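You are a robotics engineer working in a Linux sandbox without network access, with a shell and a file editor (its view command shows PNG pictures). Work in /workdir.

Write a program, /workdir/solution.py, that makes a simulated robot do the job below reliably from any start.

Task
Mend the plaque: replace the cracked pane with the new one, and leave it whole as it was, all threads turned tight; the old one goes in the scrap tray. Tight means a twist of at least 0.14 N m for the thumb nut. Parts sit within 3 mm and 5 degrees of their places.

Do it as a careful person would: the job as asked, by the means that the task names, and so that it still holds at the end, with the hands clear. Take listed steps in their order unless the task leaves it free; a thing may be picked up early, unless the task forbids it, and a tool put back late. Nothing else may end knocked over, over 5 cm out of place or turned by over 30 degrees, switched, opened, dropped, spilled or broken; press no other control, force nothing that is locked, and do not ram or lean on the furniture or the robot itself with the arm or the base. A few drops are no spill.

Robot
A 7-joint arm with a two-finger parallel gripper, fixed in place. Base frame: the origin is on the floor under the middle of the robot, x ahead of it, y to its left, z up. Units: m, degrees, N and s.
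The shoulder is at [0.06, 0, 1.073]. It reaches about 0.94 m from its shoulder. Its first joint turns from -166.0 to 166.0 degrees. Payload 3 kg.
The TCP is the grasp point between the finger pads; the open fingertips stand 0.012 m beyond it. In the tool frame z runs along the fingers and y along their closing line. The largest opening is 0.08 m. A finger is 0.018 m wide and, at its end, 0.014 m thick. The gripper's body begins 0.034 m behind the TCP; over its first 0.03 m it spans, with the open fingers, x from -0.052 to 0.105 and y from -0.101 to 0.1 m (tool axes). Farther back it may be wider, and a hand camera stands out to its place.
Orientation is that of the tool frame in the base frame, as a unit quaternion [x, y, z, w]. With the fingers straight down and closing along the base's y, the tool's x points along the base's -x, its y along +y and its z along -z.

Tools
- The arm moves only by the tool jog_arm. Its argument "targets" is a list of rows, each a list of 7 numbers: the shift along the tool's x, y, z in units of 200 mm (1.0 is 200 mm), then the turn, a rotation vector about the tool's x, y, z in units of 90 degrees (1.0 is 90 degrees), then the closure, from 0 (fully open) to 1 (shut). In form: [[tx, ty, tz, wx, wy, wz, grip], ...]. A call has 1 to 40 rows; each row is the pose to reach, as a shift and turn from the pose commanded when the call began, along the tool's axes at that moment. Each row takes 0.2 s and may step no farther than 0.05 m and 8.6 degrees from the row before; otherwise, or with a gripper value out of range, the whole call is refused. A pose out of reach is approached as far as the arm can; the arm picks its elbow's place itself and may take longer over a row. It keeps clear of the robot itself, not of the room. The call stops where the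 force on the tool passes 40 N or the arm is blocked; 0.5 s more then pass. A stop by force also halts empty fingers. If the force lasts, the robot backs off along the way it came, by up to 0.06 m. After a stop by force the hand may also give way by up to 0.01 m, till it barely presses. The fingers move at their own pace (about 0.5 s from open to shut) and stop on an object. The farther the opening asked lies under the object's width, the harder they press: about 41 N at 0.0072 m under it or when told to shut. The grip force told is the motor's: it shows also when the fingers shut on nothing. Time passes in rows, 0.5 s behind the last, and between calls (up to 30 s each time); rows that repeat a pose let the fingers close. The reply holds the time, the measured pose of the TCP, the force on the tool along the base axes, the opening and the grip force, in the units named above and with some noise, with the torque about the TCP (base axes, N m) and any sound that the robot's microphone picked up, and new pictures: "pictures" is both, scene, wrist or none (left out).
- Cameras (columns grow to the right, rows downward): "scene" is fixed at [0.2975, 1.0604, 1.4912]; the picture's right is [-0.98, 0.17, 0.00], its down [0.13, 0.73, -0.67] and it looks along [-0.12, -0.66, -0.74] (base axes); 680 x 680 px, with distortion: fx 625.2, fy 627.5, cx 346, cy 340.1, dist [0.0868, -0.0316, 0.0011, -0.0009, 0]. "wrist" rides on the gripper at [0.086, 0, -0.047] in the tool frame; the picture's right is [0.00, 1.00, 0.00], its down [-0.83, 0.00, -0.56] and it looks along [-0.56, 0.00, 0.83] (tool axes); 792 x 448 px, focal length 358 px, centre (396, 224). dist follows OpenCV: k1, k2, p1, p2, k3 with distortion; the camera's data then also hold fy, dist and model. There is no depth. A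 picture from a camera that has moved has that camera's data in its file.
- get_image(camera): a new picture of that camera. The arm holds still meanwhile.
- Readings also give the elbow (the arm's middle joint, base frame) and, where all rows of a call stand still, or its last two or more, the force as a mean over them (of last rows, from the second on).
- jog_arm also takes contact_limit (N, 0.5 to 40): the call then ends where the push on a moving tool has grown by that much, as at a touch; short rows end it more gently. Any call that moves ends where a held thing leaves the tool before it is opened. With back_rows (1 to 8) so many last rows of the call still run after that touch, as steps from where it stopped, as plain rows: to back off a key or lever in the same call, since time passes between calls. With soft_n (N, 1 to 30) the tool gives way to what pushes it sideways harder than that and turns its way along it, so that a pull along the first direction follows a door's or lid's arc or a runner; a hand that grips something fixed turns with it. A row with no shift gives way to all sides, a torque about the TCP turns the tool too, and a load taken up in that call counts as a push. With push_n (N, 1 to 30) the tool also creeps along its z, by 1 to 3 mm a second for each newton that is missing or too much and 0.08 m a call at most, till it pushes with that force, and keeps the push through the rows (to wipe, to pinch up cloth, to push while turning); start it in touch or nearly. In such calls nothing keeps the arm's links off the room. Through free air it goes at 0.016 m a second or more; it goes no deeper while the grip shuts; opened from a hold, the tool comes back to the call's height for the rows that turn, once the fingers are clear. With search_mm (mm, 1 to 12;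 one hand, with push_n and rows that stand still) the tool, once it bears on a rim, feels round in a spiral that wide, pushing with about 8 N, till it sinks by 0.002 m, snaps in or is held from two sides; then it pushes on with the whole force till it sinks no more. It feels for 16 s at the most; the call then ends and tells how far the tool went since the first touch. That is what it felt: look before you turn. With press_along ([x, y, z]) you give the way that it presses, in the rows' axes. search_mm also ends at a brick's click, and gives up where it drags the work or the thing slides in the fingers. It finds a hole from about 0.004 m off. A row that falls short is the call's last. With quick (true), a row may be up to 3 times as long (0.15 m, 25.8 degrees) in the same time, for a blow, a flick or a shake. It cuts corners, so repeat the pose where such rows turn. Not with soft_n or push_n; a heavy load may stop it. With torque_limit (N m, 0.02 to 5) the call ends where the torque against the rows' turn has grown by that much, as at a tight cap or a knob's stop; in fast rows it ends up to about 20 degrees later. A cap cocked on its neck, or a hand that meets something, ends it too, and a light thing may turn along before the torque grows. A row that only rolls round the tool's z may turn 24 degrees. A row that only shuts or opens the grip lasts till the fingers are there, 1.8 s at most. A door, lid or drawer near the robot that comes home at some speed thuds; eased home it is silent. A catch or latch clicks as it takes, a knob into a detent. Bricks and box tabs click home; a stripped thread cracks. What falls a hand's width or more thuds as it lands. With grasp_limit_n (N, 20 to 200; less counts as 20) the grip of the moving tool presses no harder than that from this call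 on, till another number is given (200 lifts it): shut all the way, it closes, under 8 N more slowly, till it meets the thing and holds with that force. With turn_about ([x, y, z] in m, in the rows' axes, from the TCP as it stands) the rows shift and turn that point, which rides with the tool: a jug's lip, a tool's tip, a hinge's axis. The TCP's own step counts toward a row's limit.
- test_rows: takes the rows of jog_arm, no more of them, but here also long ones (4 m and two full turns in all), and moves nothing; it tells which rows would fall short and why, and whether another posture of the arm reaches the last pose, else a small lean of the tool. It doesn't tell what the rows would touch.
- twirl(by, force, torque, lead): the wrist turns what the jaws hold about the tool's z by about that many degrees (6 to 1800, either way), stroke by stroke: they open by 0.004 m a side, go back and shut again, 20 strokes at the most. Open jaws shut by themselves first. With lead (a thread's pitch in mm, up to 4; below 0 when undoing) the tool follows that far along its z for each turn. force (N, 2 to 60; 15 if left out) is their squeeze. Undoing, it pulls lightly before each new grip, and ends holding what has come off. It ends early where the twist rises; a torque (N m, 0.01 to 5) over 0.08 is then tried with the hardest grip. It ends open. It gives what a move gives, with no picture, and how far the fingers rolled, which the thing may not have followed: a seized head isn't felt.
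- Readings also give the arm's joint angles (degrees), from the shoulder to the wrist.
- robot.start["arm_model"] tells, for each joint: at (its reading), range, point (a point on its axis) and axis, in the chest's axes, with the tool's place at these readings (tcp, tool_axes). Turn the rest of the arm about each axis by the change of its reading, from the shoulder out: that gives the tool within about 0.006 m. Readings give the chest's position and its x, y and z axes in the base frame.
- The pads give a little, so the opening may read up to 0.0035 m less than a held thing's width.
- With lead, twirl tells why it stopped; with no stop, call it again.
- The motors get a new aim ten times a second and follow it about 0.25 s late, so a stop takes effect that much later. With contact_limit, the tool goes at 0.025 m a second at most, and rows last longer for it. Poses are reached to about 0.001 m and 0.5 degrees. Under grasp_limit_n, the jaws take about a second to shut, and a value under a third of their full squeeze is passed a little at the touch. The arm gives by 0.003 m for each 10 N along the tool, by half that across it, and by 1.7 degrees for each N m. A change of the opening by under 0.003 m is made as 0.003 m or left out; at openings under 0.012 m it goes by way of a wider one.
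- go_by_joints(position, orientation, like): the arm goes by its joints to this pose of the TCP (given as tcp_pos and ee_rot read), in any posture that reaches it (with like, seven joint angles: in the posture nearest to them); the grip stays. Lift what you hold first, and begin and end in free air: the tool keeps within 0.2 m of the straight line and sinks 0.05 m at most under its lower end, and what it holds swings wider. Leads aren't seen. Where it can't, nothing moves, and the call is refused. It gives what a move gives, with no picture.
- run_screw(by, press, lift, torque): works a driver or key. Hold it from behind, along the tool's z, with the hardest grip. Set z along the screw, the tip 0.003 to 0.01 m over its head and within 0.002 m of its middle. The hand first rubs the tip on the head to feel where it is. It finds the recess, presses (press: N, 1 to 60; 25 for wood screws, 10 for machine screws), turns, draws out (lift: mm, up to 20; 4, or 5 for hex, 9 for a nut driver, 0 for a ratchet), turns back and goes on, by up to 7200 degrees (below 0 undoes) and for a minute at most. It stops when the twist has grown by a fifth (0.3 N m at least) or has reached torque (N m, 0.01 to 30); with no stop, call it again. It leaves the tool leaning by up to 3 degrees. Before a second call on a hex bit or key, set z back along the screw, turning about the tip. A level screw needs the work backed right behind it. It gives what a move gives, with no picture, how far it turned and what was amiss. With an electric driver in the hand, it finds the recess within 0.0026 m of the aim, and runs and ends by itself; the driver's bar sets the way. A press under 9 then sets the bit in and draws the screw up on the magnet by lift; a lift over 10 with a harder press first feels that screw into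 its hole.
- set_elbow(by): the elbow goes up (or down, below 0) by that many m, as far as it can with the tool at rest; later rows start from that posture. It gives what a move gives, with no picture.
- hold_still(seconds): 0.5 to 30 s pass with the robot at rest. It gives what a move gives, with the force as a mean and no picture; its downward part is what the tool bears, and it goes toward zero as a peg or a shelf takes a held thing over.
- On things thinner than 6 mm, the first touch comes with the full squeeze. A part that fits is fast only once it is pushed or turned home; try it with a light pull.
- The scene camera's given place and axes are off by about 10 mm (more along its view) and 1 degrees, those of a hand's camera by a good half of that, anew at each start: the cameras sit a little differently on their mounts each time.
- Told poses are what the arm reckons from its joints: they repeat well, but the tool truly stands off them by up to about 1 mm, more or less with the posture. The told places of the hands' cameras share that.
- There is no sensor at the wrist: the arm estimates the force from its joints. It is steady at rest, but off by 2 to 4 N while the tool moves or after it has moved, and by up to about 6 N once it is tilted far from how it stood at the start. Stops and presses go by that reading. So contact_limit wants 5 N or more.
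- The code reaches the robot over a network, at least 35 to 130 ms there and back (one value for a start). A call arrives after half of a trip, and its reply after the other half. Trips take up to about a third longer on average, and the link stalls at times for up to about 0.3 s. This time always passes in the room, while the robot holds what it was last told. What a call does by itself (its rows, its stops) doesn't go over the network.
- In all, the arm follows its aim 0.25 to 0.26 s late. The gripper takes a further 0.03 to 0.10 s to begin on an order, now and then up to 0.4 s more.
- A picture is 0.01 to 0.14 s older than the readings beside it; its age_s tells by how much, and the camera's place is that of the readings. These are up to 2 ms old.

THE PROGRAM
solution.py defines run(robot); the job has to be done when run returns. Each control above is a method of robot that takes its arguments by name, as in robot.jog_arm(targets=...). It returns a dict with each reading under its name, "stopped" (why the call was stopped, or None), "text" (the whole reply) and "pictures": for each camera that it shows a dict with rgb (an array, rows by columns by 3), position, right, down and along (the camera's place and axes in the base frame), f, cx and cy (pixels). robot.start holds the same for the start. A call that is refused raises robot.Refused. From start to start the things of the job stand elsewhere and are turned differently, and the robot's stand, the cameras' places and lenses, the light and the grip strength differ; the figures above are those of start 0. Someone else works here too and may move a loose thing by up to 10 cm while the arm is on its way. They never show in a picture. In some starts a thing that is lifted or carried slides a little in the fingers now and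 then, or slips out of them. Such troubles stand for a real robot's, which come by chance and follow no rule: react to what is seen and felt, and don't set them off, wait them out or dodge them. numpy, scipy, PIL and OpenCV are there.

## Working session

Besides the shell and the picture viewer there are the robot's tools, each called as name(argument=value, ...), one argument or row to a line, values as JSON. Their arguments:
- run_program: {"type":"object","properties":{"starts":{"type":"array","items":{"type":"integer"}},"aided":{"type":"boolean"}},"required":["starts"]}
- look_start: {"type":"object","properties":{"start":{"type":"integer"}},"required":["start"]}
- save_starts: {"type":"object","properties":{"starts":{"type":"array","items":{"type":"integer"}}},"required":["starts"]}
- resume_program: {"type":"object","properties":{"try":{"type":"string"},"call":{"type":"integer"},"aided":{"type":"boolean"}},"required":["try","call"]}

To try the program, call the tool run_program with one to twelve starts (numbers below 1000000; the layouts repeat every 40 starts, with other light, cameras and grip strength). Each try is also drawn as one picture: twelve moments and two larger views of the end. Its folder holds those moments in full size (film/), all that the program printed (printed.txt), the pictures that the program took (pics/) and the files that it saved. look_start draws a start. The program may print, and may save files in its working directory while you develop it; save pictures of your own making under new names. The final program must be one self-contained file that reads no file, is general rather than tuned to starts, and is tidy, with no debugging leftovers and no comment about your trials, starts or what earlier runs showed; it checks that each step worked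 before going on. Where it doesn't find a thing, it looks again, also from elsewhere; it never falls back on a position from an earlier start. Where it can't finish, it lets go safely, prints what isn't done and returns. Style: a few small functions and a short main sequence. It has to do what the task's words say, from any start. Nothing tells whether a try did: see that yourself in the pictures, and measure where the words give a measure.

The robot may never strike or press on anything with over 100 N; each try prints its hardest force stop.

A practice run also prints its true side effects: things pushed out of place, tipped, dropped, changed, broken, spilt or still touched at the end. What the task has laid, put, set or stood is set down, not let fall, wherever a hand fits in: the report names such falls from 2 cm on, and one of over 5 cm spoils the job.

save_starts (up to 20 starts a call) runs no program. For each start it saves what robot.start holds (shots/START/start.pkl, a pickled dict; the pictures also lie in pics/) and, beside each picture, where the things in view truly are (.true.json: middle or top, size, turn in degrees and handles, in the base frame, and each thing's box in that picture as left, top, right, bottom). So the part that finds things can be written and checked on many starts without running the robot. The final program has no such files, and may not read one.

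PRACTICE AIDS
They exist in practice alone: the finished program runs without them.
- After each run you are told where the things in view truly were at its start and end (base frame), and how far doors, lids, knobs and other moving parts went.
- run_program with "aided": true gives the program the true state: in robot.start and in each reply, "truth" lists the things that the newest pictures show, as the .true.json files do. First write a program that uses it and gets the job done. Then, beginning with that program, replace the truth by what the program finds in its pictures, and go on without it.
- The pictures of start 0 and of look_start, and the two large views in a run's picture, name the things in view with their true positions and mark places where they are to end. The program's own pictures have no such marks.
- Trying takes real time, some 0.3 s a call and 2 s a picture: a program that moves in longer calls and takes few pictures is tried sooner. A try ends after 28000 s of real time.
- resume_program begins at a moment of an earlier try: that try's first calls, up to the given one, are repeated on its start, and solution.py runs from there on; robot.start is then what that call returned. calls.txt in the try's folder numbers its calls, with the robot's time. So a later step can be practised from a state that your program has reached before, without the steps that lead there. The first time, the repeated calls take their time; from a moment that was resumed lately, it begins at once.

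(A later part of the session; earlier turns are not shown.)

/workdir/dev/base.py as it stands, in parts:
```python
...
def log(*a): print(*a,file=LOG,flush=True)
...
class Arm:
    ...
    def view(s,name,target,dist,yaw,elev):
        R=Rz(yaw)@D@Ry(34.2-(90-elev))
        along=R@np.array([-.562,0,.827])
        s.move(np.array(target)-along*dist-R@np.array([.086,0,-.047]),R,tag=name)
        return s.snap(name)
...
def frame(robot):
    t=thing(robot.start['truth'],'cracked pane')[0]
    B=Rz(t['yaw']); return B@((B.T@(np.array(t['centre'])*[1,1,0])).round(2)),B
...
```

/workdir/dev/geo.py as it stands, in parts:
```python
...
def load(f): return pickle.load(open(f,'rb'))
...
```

```bash
cd /workdir && python3 - <<'E'
import pickle,numpy as np
np.set_printoptions(precision=3,suppress=True,linewidth=170)
for k in range(0,40,2):
    s=pickle.load(open(f'shots/{k}/start.pkl','rb'))
    print(k,s['tcp_pos'],s['ee_rot'],s['joint angles'],s['chest position'],round(s['pictures']['wrist']['f'],1),'dist' in s['pictures']['wrist'],s['pictures']['wrist']['rgb'].shape)
print(s['arm_model'])
print({k:v for k,v in s['pictures']['wrist'].items() if k!='rgb'})
E
```

```text
0 [-0.1358, 0.4813, 1.0452] [-0.002, 1.0, -0.001, 0.001] [56.5, -5.5, 54.7, 126.2, 5.2, 57.2, 108.0] [-0.0, 0.0, 1.073] 357.5 False (448, 792, 3)
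2 [0.2054, 0.5193, 1.038] [0.0, 1.0, 0.0, 0.0] [73.2, 0.5, 1.1, 123.0, 0.0, 56.5, 74.4] [-0.0001, -0.0001, 1.073] 357.5 False (448, 792, 3)
4 [-0.1225, 0.3549, 1.059] [0.0, 1.0, 0.0, 0.0] [55.3, -45.6, 54.8, 143.8, 38.1, 71.3, 85.9] [0.0001, 0.0001, 1.0729] 357.5 False (448, 792, 3)
6 [0.3015, 0.4566, 1.0465] [0.002, 1.0, 0.0, 0.0] [61.1, -3.7, 1.0, 126.8, 0.1, 57.0, 62.2] [0.0, 0.0, 1.073] 357.5 False (448, 792, 3)
8 [0.017, 0.5454, 1.055] [-0.001, 1.0, 0.0, 0.0] [94.5, 0.8, 0.0, 120.0, 0.0, 59.2, 94.5] [0.0001, 0.0, 1.0733] 357.5 False (448, 792, 3)
10 [0.1313, 0.396, 0.9705] [0.0, 1.0, 0.0, 0.0] [78.2, -16.3, 1.6, 152.8, 0.7, 43.5, 79.2] [0.0, -0.0001, 1.0729] 357.5 False (448, 792, 3)
12 [0.2621, 0.3247, 0.9666] [0.0, 1.0, 0.0, 0.0] [57.2, -19.5, 0.9, 156.5, 0.4, 43.0, 57.7] [-0.0001, -0.0001, 1.073] 357.5 False (448, 792, 3)
14 [0.13, 0.4675, 0.9798] [0.0, 1.0, -0.001, 0.0] [77.0, -5.5, 4.5, 139.6, 0.6, 45.9, 81.0] [0.0001, -0.0, 1.0731] 357.5 False (448, 792, 3)
16 [0.3858, 0.3193, 1.0046] [0.0, 1.0, 0.0, 0.0] [44.0, -10.6, 0.4, 141.2, 0.1, 49.4, 44.3] [-0.0002, 0.0001, 1.0729] 357.5 False (448, 792, 3)
18 [0.1799, 0.5191, 0.9694] [0.0, 1.0, 0.0, 0.0] [76.7, 4.9, 0.3, 128.6, 0.0, 46.5, 77.0] [-0.0, -0.0001, 1.0731] 357.5 False (448, 792, 3)
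20 [0.2382, 0.4558, 1.006] [-0.001, 1.0, 0.0, 0.0] [66.9, -5.2, 1.7, 134.9, 0.2, 50.2, 68.4] [0.0001, -0.0001, 1.0729] 357.5 False (448, 792, 3)
22 [0.4253, 0.2329, 1.0185] [0.0, 1.0, 0.0, -0.001] [32.4, -15.8, 0.1, 144.2, 0.0, 51.7, 32.5] [-0.0, -0.0, 1.073] 357.5 False (448, 792, 3)
24 [0.3186, 0.4537, 1.0094] [0.0, 1.0, 0.0, 0.0] [59.5, -0.2, 0.8, 128.4, 0.0, 51.7, 60.3] [0.0, -0.0, 1.073] 357.5 False (448, 792, 3)
26 [0.1188, 0.4321, 0.9662] [0.0, 1.0, 0.0, 0.0] [76.5, -10.0, 5.8, 147.1, 1.5, 42.9, 81.2] [0.0, 0.0, 1.073] 357.5 False (448, 792, 3)
28 [0.062, 0.4449, 0.9932] [0.003, 1.0, 0.0, -0.002] [65.0, -12.5, 24.6, 143.9, 7.3, 47.8, 84.4] [0.0002, -0.0, 1.073] 357.5 False (448, 792, 3)
30 [0.4046, 0.2682, 0.9888] [0.0, 1.0, 0.0, 0.0] [37.2, -12.4, 0.6, 145.8, 0.2, 46.6, 37.7] [-0.0001, -0.0, 1.0729] 357.5 False (448, 792, 3)
32 [0.4695, 0.2477, 1.023] [0.001, 1.0, 0.0, 0.0] [31.1, -8.4, 0.1, 135.8, 0.0, 52.6, 31.3] [0.0001, -0.0, 1.073] 357.5 False (448, 792, 3)
34 [0.4667, 0.1326, 1.0144] [0.0, 1.0, 0.0, -0.001] [17.2, -16.4, 0.9, 145.5, 0.3, 51.0, 17.8] [-0.0, -0.0, 1.0731] 357.5 False (448, 792, 3)
36 [0.2428, 0.4189, 0.9712] [0.0, 1.0, 0.0, 0.0] [66.2, -7.1, 0.2, 143.0, 0.0, 44.1, 66.4] [0.0, 0.0001, 1.073] 357.5 False (448, 792, 3)
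38 [0.0436, 0.3926, 1.0105] [0.0, 1.0, 0.0, 0.0] [68.7, -24.5, 23.8, 151.5, 12.2, 51.8, 82.9] [0.0001, -0.0, 1.073] 357.5 False (448, 792, 3)
{'at': [68.67, -24.46, 23.79, 151.46, 12.21, 51.8, 82.94], 'range': [[-164.0, 164.0], [-99.0, 99.0], [-164.0, 164.0], [6.0, 174.0], [-164.0, 164.0], [-33.0, 179.0], [-209.0, 119.0]], 'point': [[0.06, 0.0, 0.0], [0.06, 0.0, 0.0], [0.0124, -0.1219, 0.2876], [0.0064, -0.0458, 0.3189], [0.0326, 0.3053, 0.1447], [0.0326, 0.3053, 0.1447], [0.0436, 0.3926, 0.0377]], 'axis': [[0.0, 0.0, 1.0], [-0.9315, 0.3637, 0.0], [-0.1506, -0.3857, 0.9103], [-0.9859, -0.0092, -0.167], [0.0975, 0.7796, -0.6186], [-0.9924, 0.1234, -0.0009], [0.0009, -0.0003, -1.0]], 'slides': [False, False, False, False, False, False, False], 'tcp': [0.0437, 0.3925, -0.0623], 'tool_axes': [[-1.0, 0.0006, -0.0009], [0.0006, 1.0, -0.0003], [0.0009, -0.0003, -1.0]]}
{'position': array([-0.042,  0.393,  1.059]), 'right': array([ 0.,  1., -0.]), 'down': array([0.827, 0.   , 0.562]), 'along': array([ 0.562, -0.   , -0.827]), 'f': 357.5, 'cx': 396.0, 'cy': 224.0, 'age_s': 0.08}
```

```bash
mkdir -p /workdir/src && cd /workdir && cat > src/a_head.py <<'E'
"""Mend the plaque: undo its three thumb nuts, change the pane, do the nuts up again.

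Poses are 4 x 4 matrices in the base frame. A thing's own frame lies on the bench under its middle;
for the plaque and the panes, y points to the arch's tip, away from the robot. Units: m and degrees.
"""
import cv2
import numpy as np
from scipy.ndimage import gaussian_filter1d
from scipy.optimize import least_squares
from scipy.spatial.transform import Rotation

BENCH_HEIGHT = 0.72
# Heights over the bench.
PHOTO_Z, SEAT_Z, STUD_Z, BLOCK_Z, TRAY_FLOOR_Z, TRAY_RIM_Z = 0.010, 0.034, 0.0445, 0.030, 0.004, 0.026
PANE_WIDTH, PANE_LENGTH, PANE_THICK = 0.130, 0.175, 0.004
NUT_WIDTH, NUT_HEIGHT, PITCH = 0.022, 0.015, 0.001
STUDS = ((0.0, 0.0695), (0.048, -0.0705), (-0.048, -0.0705))


class Trouble(Exception):
    """A step did not work."""


# ---------------------------------------------------------------- geometry

def shift(x=0.0, y=0.0, z=0.0):
    pose = np.eye(4)
    pose[:3, 3] = x, y, z
    return pose


def turn(x=0.0, y=0.0, z=0.0):
    pose = np.eye(4)
    pose[:3, :3] = Rotation.from_rotvec([x, y, z], degrees=True).as_matrix()
    return pose


def rotvec(pose):
    return Rotation.from_matrix(pose[:3, :3]).as_rotvec(degrees=True)


def between(a, b):
    """Pose b in the frame of pose a."""
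    return np.linalg.solve(a, b)


def apply(pose, points):
    return np.asarray(points) @ pose[:3, :3].T + pose[:3, 3]

E
cat > src/b_see.py <<'E'

# ---------------------------------------------------------------- seeing

def outline(corners, z, spacing=0.001):
    """A level polygon as (points, unit normals, height), with x + iy for x, y."""
    points, normals = [], []
    for a, b in zip(corners, np.roll(corners, -1)):
        count = max(1, round(abs(b - a) / spacing))
        points += list(a + (b - a) * (np.arange(count) + 0.5) / count)
        normals += [-1j * (b - a) / abs(b - a)] * count
    return np.array(points), np.array(normals), z


def box(width, length, z):
    return outline(np.array([1, -1, -1, 1]) * width / 2 + np.array([1j, 1j, -1j, -1j]) * length / 2, z)


def arch(z):
    bow = 0.5j * (PANE_LENGTH - PANE_WIDTH) + PANE_WIDTH / 2 * np.exp(1j * np.linspace(0, np.pi, 41))
    return outline(np.r_[bow, np.array([-0.5, 0.5]) * PANE_WIDTH - 0.5j * PANE_LENGTH], z)


def rings(width, z, middles=((0, 0),)):
    spokes = np.exp(2j * np.pi * np.arange(48) / 48)
    return np.concatenate([complex(*m) + spokes * width / 2 for m in middles]), np.tile(spokes, len(middles)), z


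PLAQUE = [box(0.096, 0.108, PHOTO_Z), arch(PHOTO_Z), box(0.152, 0.198, PHOTO_Z)]
TRAY = [box(0.170, 0.215, TRAY_RIM_Z)]


class View:
    """A picture and the pose of its camera; mount corrects the told pose."""

    def __init__(self, picture, mount=np.eye(4), rows=None):
        self.rgb = picture["rgb"][:rows].astype(np.float32)
        self.focus = np.array([picture["f"], picture.get("fy", picture["f"])])
        self.middle = np.array([picture["cx"], picture["cy"]])
        self.bend = picture.get("dist", [0, 0])[:2]
        self.told = np.eye(4)
        self.told[:3] = np.array([picture[key] for key in ("right", "down", "along", "position")]).T
        self.pose = self.told @ mount

    def rays(self, points):
        local = apply(np.linalg.inv(self.pose), points)
        return local / np.maximum(local[..., 2:], 1e-3)

    def colours(self, points):
        """The colours at a grid of points, NaN outside the picture."""
        flat = self.rays(points)[..., :2]
        r2 = np.minimum((flat ** 2).sum(-1, keepdims=True), 1.0)
        pixels = self.middle + self.focus * flat * (1 + self.bend[0] * r2 + self.bend[1] * r2 ** 2)
        return cv2.remap(self.rgb, pixels.clip(-9, 9999).astype(np.float32), None, cv2.INTER_LINEAR,
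                         borderValue=(np.nan,) * 3)

    def plan(self, frame, z, cells, cell):
        """The level plane at height z of a frame, seen from straight above."""
        x, y = np.meshgrid(*[np.arange(-cells, cells + 1) * cell] * 2)
        return self.colours(apply(frame, np.dstack([x, y, np.full_like(x, z)])))


def edges(plan, faint=0.012):
    """Edge directions as complex numbers of doubled angle, of length 1 for a clear edge."""
    dy, dx = np.gradient(cv2.GaussianBlur(np.log(plan + 20), (5, 5), 1.0), axis=(0, 1))
    field = np.nan_to_num(((dx + 1j * dy) ** 2).mean(-1))
    return field / (abs(field) + faint ** 2)


def pairs(field):
    return np.dstack([field.real, field.imag]).astype(np.float32)


def match(views, shape, guess, reach, yaws, cell):
    """The pose within reach of the guess where the shape's outlines best meet edges, and its score (0 to 1)."""
    size = int(max(abs(points).max() for points, _, _ in shape) / cell) + 2
    span = int(reach / cell)
    fields = {z: pairs(np.mean([edges(view.plan(guess, z, size + span, cell)) for view in views], 0))
              for z in {z for _, _, z in shape}}
    best = (-1.0, guess)
    for yaw in yaws:
        spin = np.exp(1j * np.radians(yaw))
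        stamps = {z: np.zeros((2 * size + 1,) * 2, complex) for z in fields}
        for points, normals, z in shape:
            at = np.round(points * spin / cell) + size * (1 + 1j)
            np.add.at(stamps[z], (at.imag.astype(int), at.real.astype(int)), (normals * spin) ** 2)
        scores = sum(cv2.matchTemplate(fields[z], pairs(stamps[z]), cv2.TM_CCORR) for z in fields)
        _, score, _, (col, row) = cv2.minMaxLoc(scores)
        if score > best[0]:
            best = (score, guess @ shift((col - span) * cell, (row - span) * cell) @ turn(z=yaw))
    return best[1], best[0] / sum(len(points) for points, _, _ in shape)

E
cat > dev/tc.py <<'E'
import sys,pickle,json,time
exec(open('src/a_head.py').read()+open('src/b_see.py').read())
np.set_printoptions(precision=1,suppress=True)
for k in range(int(sys.argv[1]),int(sys.argv[2])):
    s=pickle.load(open(f'shots/{k}/start.pkl','rb')); tr=json.load(open(f'shots/{k}/pics/000_scene.true.json'))['things']
    t=[t for t in tr if t['name']=='cracked pane'][0]; T=shift(*t['centre'][:2],.72)@turn(z=t['yaw'])
    t=[t for t in tr if t['name']=='scrap'][0]; T2=shift(*t['top'][:2],.72)@turn(z=t['yaw'])
    v=View(s['pictures']['scene']); t0=time.time()
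    P,sc=match([v],PLAQUE,shift(.06,0,.72),.85,range(0,360,5),.003)
    P,sc2=match([v],PLAQUE,P,.01,[a+b for a in range(-4,5) for b in (0,180)],.0015)
    e=between(T,P)
    Q,sc3=match([v],TRAY,P@shift(.24),.15,range(-90,90,3),.002); e2=between(T2,Q)
    print(k,e[:2,3]*1e3,rotvec(e)[2].round(1),round(sc,2),round(sc2,2),'|',e2[:2,3]*1e3,rotvec(e2)[2].round(1),round(sc3,2),round(time.time()-t0,1))
E
export OMP_NUM_THREADS=1; (python3 dev/tc.py 0 20 > /tmp/a.txt & python3 dev/tc.py 20 40 >/tmp/b.txt; wait; cat /tmp/a.txt /tmp/b.txt)
```

```text
0 [ 12.6 -19.9] -0.0 0.64 0.65 | [ 16.2 -15.9] -0.0 0.92 2.1
1 [17.  -8.4] -0.0 0.63 0.64 | [17.  -6.9] 2.0 0.91 2.1
2 [  2.9 -14.1] -0.0 0.66 0.69 | [  2.5 -12.1] -0.0 0.93 2.1
3 [-24.7  -5. ] -0.0 0.67 0.69 | [-49.3   9.6] -0.0 0.81 2.1
4 [-14.1 -24. ] -0.0 0.7 0.72 | [-11.9 -20.7] -0.0 0.91 2.1
5 [248.9  10.6] 6.0 0.65 0.54 | [191.4 -18.7] -89.0 0.53 2.1
6 [-5.7  2.8] -0.0 0.69 0.7 | [0.  2.7] -0.0 0.89 2.1
7 [-10.   -7.1] -0.0 0.69 0.78 | [-12.4  -5.1] -0.0 0.91 2.1
8 [  1.4 -22.7] 1.0 0.61 0.59 | [ -2.3 -21.3] 1.0 0.9 2.1
9 [14.8  3.4] -0.0 0.63 0.68 | [15.1  4.7] -0.0 0.92 2.0
10 [-3.6 -7.7] -0.0 0.69 0.79 | [-7.3 -6.4] -0.0 0.9 2.0
11 [-16.3  -4.9] -0.0 0.68 0.71 | [-18.1  -9.6] -0.0 0.91 2.1
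12 [-4.9 -0.7] -0.0 0.64 0.64 | [-4.6  0.6] -0.0 0.9 2.0
13 [-4.2  7. ] -0.0 0.6 0.59 | [0.1 8.3] -0.0 0.94 2.0
14 [-19.1  27.6] 2.0 0.66 0.55 | [-6.5 21.7] -1.0 0.93 2.0
15 [-4.9  6.3] -0.0 0.73 0.75 | [-8.7  7.6] -0.0 0.91 2.1
16 [ 36.8 -15.6] -1.0 0.7 0.64 | [ 43.  -19.1] -1.0 0.9 2.0
17 [ 27.6 -19.2] -1.0 0.63 0.57 | [ 33.3 -13.5] -1.0 0.83 2.0
18 [39.6 24.2] 179.0 0.55 0.61 | [-373.8   42.5] 179.0 0.57 2.1
19 [241.2  -0.5] 180.0 0.55 0.45 | [-232.5   -1.2] 180.0 0.72 2.1
20 [229.1   8.4] 1.0 0.61 0.53 | [188.4 -46.8] -89.0 0.4 2.1
21 [-0.   4.2] 1.0 0.61 0.6 | [2.3 3.8] 1.0 0.94 2.1
22 [ 5.7 12.8] -0.0 0.74 0.75 | [ 0.7 18.8] -0.0 0.87 2.1
23 [-14.1   0. ] -0.0 0.73 0.74 | [-23.9   1.3] -0.0 0.87 2.1
24 [-21.8 -16.3] -179.0 0.56 0.59 | [-449.1  -44.3] 91.0 0.53 2.1
25 [-2.2 -2.2] -1.0 0.6 0.62 | [-6. -7.] 2.0 0.81 2.1
26 [-22.7 -22.8] -1.0 0.56 0.52 | [-18.3 -19.8] -1.0 0.93 2.1
27 [254.7  10. ] 179.0 0.6 0.53 | [-254.6   34. ] 89.0 0.67 2.1
28 [248.2  -1.1] -1.0 0.62 0.5 | [307.6 -16.3] -1.0 0.59 2.1
29 [ -4.9 -27.4] -0.0 0.65 0.67 | [-16.6 -34.1] -0.0 0.79 2.1
30 [ 0.  -8.5] -0.0 0.57 0.68 | [-1.7 -7.2] -0.0 0.9 2.1
31 [ 9.4 10.5] 1.0 0.62 0.7 | [ 3.6 13.9] 1.0 0.92 2.0
32 [19.2  0.4] 1.0 0.64 0.65 | [7.4 7.6] 1.0 0.85 2.1
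33 [10.6 10.6] -2.0 0.66 0.7 | [ 5.1 11.7] 1.0 0.87 2.1
34 [ 5.7 -0.1] -0.0 0.59 0.66 | [1.9 3.2] -0.0 0.9 2.1
35 [  9.3 -22.1] -0.0 0.67 0.65 | [ 17.6 -18.8] -0.0 0.92 2.0
36 [ 7.9 -6.4] -0.0 0.66 0.68 | [  6.2 -15.1] -0.0 0.87 2.1
37 [ -0.1 -14.1] -0.0 0.73 0.74 | [  4.2 -12.8] -0.0 0.92 2.0
38 [11.4 -8.5] 1.0 0.58 0.65 | [ 9.7 -5. ] 1.0 0.91 2.0
39 [240.5   0.3] 180.0 0.58 0.5 | [-235.2   -4.4] 180.0 0.66 2.1
```

```bash
cd /workdir && cat > dev/tc.py <<'E'
import sys,pickle,json,time
exec(open('src/a_head.py').read()+open('src/b_see.py').read())
np.set_printoptions(precision=1,suppress=True)
for k in range(int(sys.argv[1]),int(sys.argv[2])):
    s=pickle.load(open(f'shots/{k}/start.pkl','rb')); tr=json.load(open(f'shots/{k}/pics/000_scene.true.json'))['things']
    t=[t for t in tr if t['name']=='cracked pane'][0]; T=shift(*t['centre'][:2],.72)@turn(z=t['yaw'])
    v=View(s['pictures']['scene']); t0=time.time()
    red=v.rgb[...,0]>1.8*v.rgb[...,1]+5
    red=cv2.dilate(cv2.erode(red.astype(np.uint8),np.ones((5,5))),np.ones((15,15)))
    v.rgb[red>0]=np.nan
    P,sc=match([v],PLAQUE,shift(.06,0,.72),.85,range(0,360,5),.0025)
    e=between(T,P)
    pl=v.plan(P,.01,25,.004); pink=np.mean((pl[...,0]>1.15*pl[...,1])&(pl[...,2]>.95*pl[...,1]))
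    u=(v.rays(T[:3,3])[:2]*v.focus+v.middle).astype(int); cv2.circle(v.rgb,tuple(map(int,u)),70,(np.nan,)*3,-1)
    P2,sc2=match([v],PLAQUE,shift(.06,0,.72),.85,range(0,360,5),.0025)
    print(k,e[:2,3]*1e3,rotvec(e)[2].round(1),round(sc,2),round(pink,2),'|',round(sc2,2),between(T,P2)[:2,3]*1e3,round(time.time()-t0,1))
E
export OMP_NUM_THREADS=1; (python3 dev/tc.py 0 20 > /tmp/a.txt & python3 dev/tc.py 20 40 >/tmp/b.txt; wait; cat /tmp/a.txt /tmp/b.txt)
```

```text
0 [ 11.7 -18. ] -0.0 0.65 0.2 | 0.42 [554.4 -33.9] 4.7
1 [16.3 -9.9] -0.0 0.66 0.1 | 0.36 [-201.2  -11.7] 4.7
2 [  2.1 -13.4] -0.0 0.67 0.06 | 0.49 [-220.6  -17. ] 4.8
3 [-26.2  -6.4] -0.0 0.68 0.11 | 0.59 [665.   -4.6] 4.7
4 [-14.1 -22.6] -0.0 0.72 0.21 | 0.48 [-228.   -17.3] 4.8
5 [ 2.5 -2.5] -0.0 0.63 0.19 | 0.51 [530.   17.5] 4.9
6 [-6.7  2.5] -0.0 0.73 0.23 | 0.47 [-227.7   14.8] 4.9
7 [-9.2 -7.1] -0.0 0.75 0.21 | 0.4 [-207.2  -14.1] 4.9
8 [  1.1 -21.6] -0.0 0.62 0.08 | 0.42 [-225.2  -18. ] 4.8
9 [14.5  2.5] -0.0 0.67 0.12 | 0.46 [555.4 -11.7] 4.8
10 [-3.2 -6.7] -0.0 0.71 0.19 | 0.38 [523.6 -31.5] 4.8
11 [-16.6  -3.9] -0.0 0.69 0.21 | 0.53 [706.4  -5.7] 4.7
12 [-5.7 -2.1] -0.0 0.67 0.08 | 0.41 [-237.2   -3.9] 4.9
13 [-5.7  8.5] -0.0 0.61 0.06 | 0.46 [-856.  -728.7] 4.8
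14 [-19.1  25.5] -0.0 0.66 0.22 | 0.44 [-247.1   44.9] 4.9
15 [-4.2  4.9] -0.0 0.76 0.19 | 0.66 [754.1  13.8] 4.8
16 [ 36.8 -17.7] -0.0 0.69 0.06 | 0.54 [591.8 -10.6] 4.8
17 [ 27.9 -15.9] -0.0 0.63 0.19 | 0.49 [583.  -37.1] 4.8
18 [40.  20.9] -0.0 0.59 0.15 | 0.42 [-161.6   17.3] 4.8
19 [-1.4 -9.9] -0.0 0.53 0.12 | 0.48 [-215.3   20.2] 4.6
20 [-29.7  -1.4] -0.0 0.58 0.19 | 0.48 [-268.3   -6.7] 4.8
21 [-0.7  4.9] -0.0 0.62 0.15 | 0.52 [-216.4   -9.2] 4.7
22 [ 6.  13.1] -0.0 0.75 0.19 | 0.48 [534.6   7.8] 4.8
23 [-14.5  -0.4] -0.0 0.75 0.14 | 0.49 [503.5 -19.8] 4.8
24 [-24.4 -15.2] 180.0 0.56 0.06 | 0.47 [-263.   -41.7] 4.8
25 [-0.7  1.4] -0.0 0.62 0.21 | 0.58 [750.6 -11. ] 4.9
26 [-22.6 -24. ] -0.0 0.6 0.15 | 0.49 [-245.4  -31.1] 5.0
27 [ 8.1 -0.4] -0.0 0.6 0.02 | 0.55 [-200.5   -0.4] 4.9
28 [5.7 4.2] -0.0 0.61 0.17 | 0.53 [723.4 -20.5] 4.9
29 [ -6.7 -27.9] -0.0 0.68 0.12 | 0.43 [ 37.5 239. ] 4.6
30 [-0.7 -9.2] -0.0 0.61 0.16 | 0.46 [-212.8  -16.3] 4.7
31 [ 8.5 12. ] -0.0 0.65 0.13 | 0.46 [-203.6    1.4] 4.7
32 [17.3  6.7] -0.0 0.65 0.07 | 0.57 [581.2  29.7] 4.9
33 [11.   9.5] -0.0 0.69 0.06 | 0.46 [-204.7    9.5] 4.8
34 [6.4 1.4] -0.0 0.62 0.07 | 0.42 [-211.1   -7.4] 4.7
35 [ 12.7 -20.5] -0.0 0.69 0.26 | 0.43 [-217.1  -24. ] 4.8
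36 [ 7.4 -8.1] -0.0 0.69 0.08 | 0.41 [-210.     4.2] 4.8
37 [  1.1 -14.5] -0.0 0.76 0.1 | 0.5 [-211.1   -7.4] 4.9
38 [11.  -8.1] -0.0 0.63 0.04 | 0.49 [-204.7  -18.7] 4.8
39 [ -1.4 -13.4] -0.0 0.61 0.02 | 0.46 [-217.1  -24. ] 4.6
```

```bash
cd /workdir && cat > src/c_arm.py <<'E'

# ---------------------------------------------------------------- the arm

class Arm:
    """The robot, moved by absolute poses of its tool."""

    def __init__(self, robot):
        self.robot = robot
        self.mount = np.eye(4)
        self.gap = robot.start["finger_gap"]
        self.shoulder = np.add(robot.start["chest position"], robot.start["arm_model"]["point"][0])
        self.take(robot.start)

    def take(self, reply):
        self.reply = reply
        self.pose = shift(*reply["tcp_pos"]) @ turn(*Rotation.from_quat(reply["ee_rot"]).as_rotvec(degrees=True))
        self.aim = self.pose
        return reply["stopped"] or ""

    def follow(self, waypoints, step=0.04, swing=8.0, **options):
        """Jog through (pose, gap) pairs. Tells whether a limit given in the options ended the way."""
        rows, last = [], self.aim
        for pose, gap in waypoints:
            way = between(last, pose)
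            count = 1 + int(max(np.linalg.norm(way[:3, 3]) / step, np.linalg.norm(rotvec(way)) / swing))
            rows += [(last @ shift(*way[:3, 3] * k / count) @ turn(*rotvec(way) * k / count), gap)
                     for k in range(1, count + 1)]
            last = pose
        for first in range(0, len(rows), 40):
            part = rows[first:first + 40]
            ways = [(between(self.aim, pose), gap) for pose, gap in part]
            targets = [np.r_[way[:3, 3] / 0.2, rotvec(way) / 90, 1 - gap / 0.08].round(6).tolist() for way, gap in ways]
            stop = self.take(self.robot.jog_arm(targets=targets, **options))
            self.gap = part[-1][1]
            if "asked" in stop:
                return True
            if stop or "out of reach" in self.reply["text"]:
                raise Trouble(stop or "a pose is out of reach")
            self.aim = part[-1][0]
        return False

    def move(self, *poses, **options):
        return self.follow([(pose, self.gap) for pose in poses], **options)

    def grip(self, gap):
        self.follow([(self.aim, gap)] * 2)
        return self.reply["finger_gap"]

    def travel(self, pose, like):
        self.take(self.robot.go_by_joints(position=pose[:3, 3].tolist(), like=[float(angle) for angle in like],
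                                          orientation=Rotation.from_matrix(pose[:3, :3]).as_quat().tolist()))
        self.aim = pose

    def upright(self, point, roll):
        """The pose with the fingers down at a point, leaning only where the reach asks it, and its joint angles."""
        x, y, z = point - self.shoulder
        for lean in np.radians(np.arange(0, 30, 0.25)):
            wrist = complex(np.hypot(x, y), z) + complex(-0.088, 0.207) * np.exp(1j * lean)
            if abs(wrist) < 0.713:
                break
        else:
            raise Trouble("a place is out of reach")
        upper, fore, span = 0.3266, 0.3928, abs(wrist)
        bow = np.degrees(np.arccos((upper ** 2 + span ** 2 - fore ** 2) / (2 * upper * span)))
        shoulder = 75.4 - np.angle(wrist, deg=True) - bow
        elbow = 206.8 - np.degrees(np.arccos((upper ** 2 + fore ** 2 - span ** 2) / (2 * upper * fore)))
        heading, lean = np.degrees([np.arctan2(y, x), lean])
        pose = shift(*point) @ turn(z=heading) @ turn(y=180 - lean) @ turn(z=roll)
        return pose, [heading, shoulder, 0, elbow, 0, 180 + lean - shoulder - elbow, roll]

    def look(self, point, rolls):
        """Pictures of the hand's camera from one point, with the wrist at each of the rolls."""
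        views = []
        for roll in rolls:
            self.travel(*self.upright(point, roll))
            views.append(View(self.robot.get_image(camera="wrist")["pictures"]["wrist"], self.mount, rows=345))
        return views

E
cat > src/z_dev.py <<'E'

# ---- development wrapper
import pickle, time, traceback, sys
np.set_printoptions(precision=4, suppress=True, linewidth=200)
_LOG = open('log.txt', 'w')
def log(*a): print(*a, file=_LOG, flush=True)
_SKIP = ('t:', 'tcp_pos', 'ee_rot', 'contact_force', 'ft_torque', 'finger_gap', 'grasp_force', 'joint angles', 'elbow', 'chest', 'joints allow', 'mean force')
_SHORT = {'thumb nut': 'N', 'cracked pane': 'OLD', 'new pane': 'NEW', 'arched plaque': 'PL', 'scrap tray': 'TR'}
class _Spy:
    def __init__(s, robot):
        s.r = robot; s.start = robot.start; s.Refused = robot.Refused; s.n = 0; s.F = np.eye(4); s.seen = {}; s.last = robot.start
        for t in robot.start.get('truth') or []:
            if t['name'] in ('cracked pane', 'arched plaque') and (robot.start['t'] < 1 or t['name'] == 'arched plaque'):
                B = turn(z=round(t['yaw'] / 45) * 45); c = (B[:3, :3].T @ t['centre']).round(2); s.F = B @ shift(c[0], c[1], .72)
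        s.aided = bool(robot.start.get('truth'))
    def __getattr__(s, name):
        def call(**kw):
            s.n += 1
            f = sys._getframe(1); names = []
            while f and f.f_code.co_name != 'run': names.append(f.f_code.co_name); f = f.f_back
            who = '<'.join(n for n in names if n not in ('follow', 'move', '<listcomp>'))[:44]
            try: r = getattr(s.r, name)(**kw)
            except s.Refused as e:
                log(s.n, who, 'REFUSED', e); raise
            if name == 'get_image':
                d = dict(r['pictures'][kw['camera']]); d['truth'] = r.get('truth'); d['F'] = s.F; d['who'] = who; d['q'] = s.last['joint angles']; d['tcp'] = s.last['tcp_pos']; d['quat'] = s.last['ee_rot']
                pickle.dump(d, open(f'{s.n:03d}.pkl', 'wb')); log(s.n, who, 'PIC')
            elif 'tcp_pos' in r:
                s.last = r; B = s.F[:3, :3].T
                log(s.n, who, name[:4], f"t{r['t']:.0f}", (apply(np.linalg.inv(s.F), r['tcp_pos']) * 1e3).round(1), 'F', (B @ r['contact_force']).round(0), 'Tz', r['ft_torque'][2], 'g', round(r['finger_gap'] * 1e3, 1), round(r['grasp_force']),
                    'q', ' '.join(str(round(v)) for v in r['joint angles']), '|'.join(l for l in r['text'].split('\n') if not l.startswith(_SKIP))[:150])
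            out = []
            for t in r.get('truth') or []:
                if t['name'] in _SHORT:
                    c = apply(np.linalg.inv(s.F), t['centre']) * 1e3; yaw = (t['yaw'] - rotvec(s.F)[2] + 180) % 360 - 180
                    k = _SHORT[t['name']]; st = np.r_[c, 0 if k == 'N' else yaw, t['tilt'] / 3]
                    old = s.seen.setdefault(k, [])
                    if not any(abs(o - st).max() < .9 for o in old[-(30 if k == 'N' else 1):]):
                        old.append(st); out.append(f"{k}({c[0]:.1f},{c[1]:.1f},{c[2]:.0f} y{yaw:.0f} t{t['tilt']} h{(t['foot_top_z'][1]-t['foot_top_z'][0])*1e3:.0f})")
            if out: log('      >>', *out)
            return r
        return call
_run = run
def run(robot):
    global SPY
    SPY = _Spy(robot)
    try: _run(SPY)
    except Exception:
        log(traceback.format_exc()); raise
E
cat > dev/s1.py <<'E'
def run(robot):
    arm=Arm(robot); F=robot.F@shift(.003,-.002)
    arm.look(apply(F,[0,0,.25]),[0])
    arm.look(apply(F,[0,0,.10]),[0,90,-90,-180])
    arm.look(apply(F,[.24,0,.22]),[-135,45])
    arm.look(apply(F,[-.2,0,.17]),[0,90,-90,-180])
    for k in range(4):
        P,q=arm.upright(apply(F,[.05*k-.1,-.02*k,.13]),-45)
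        arm.travel(P,q); e0=arm.pose[:3,3]-P[:3,3]; es=[]
        for d in ((.02,0,0),(-.02,0,0),(0,.02,0),(0,-.02,0),(0,0,.02),(0,0,-.02)):
            arm.move(shift(*d)@P,P); es.append(arm.pose[:3,3]-P[:3,3])
        log('##',e0*1e3,np.mean(es,0)*1e3,np.std(es,0)*1e3)
E
cat src/a_head.py src/b_see.py src/c_arm.py dev/s1.py src/z_dev.py > solution.py
```

```text
(no output)
```

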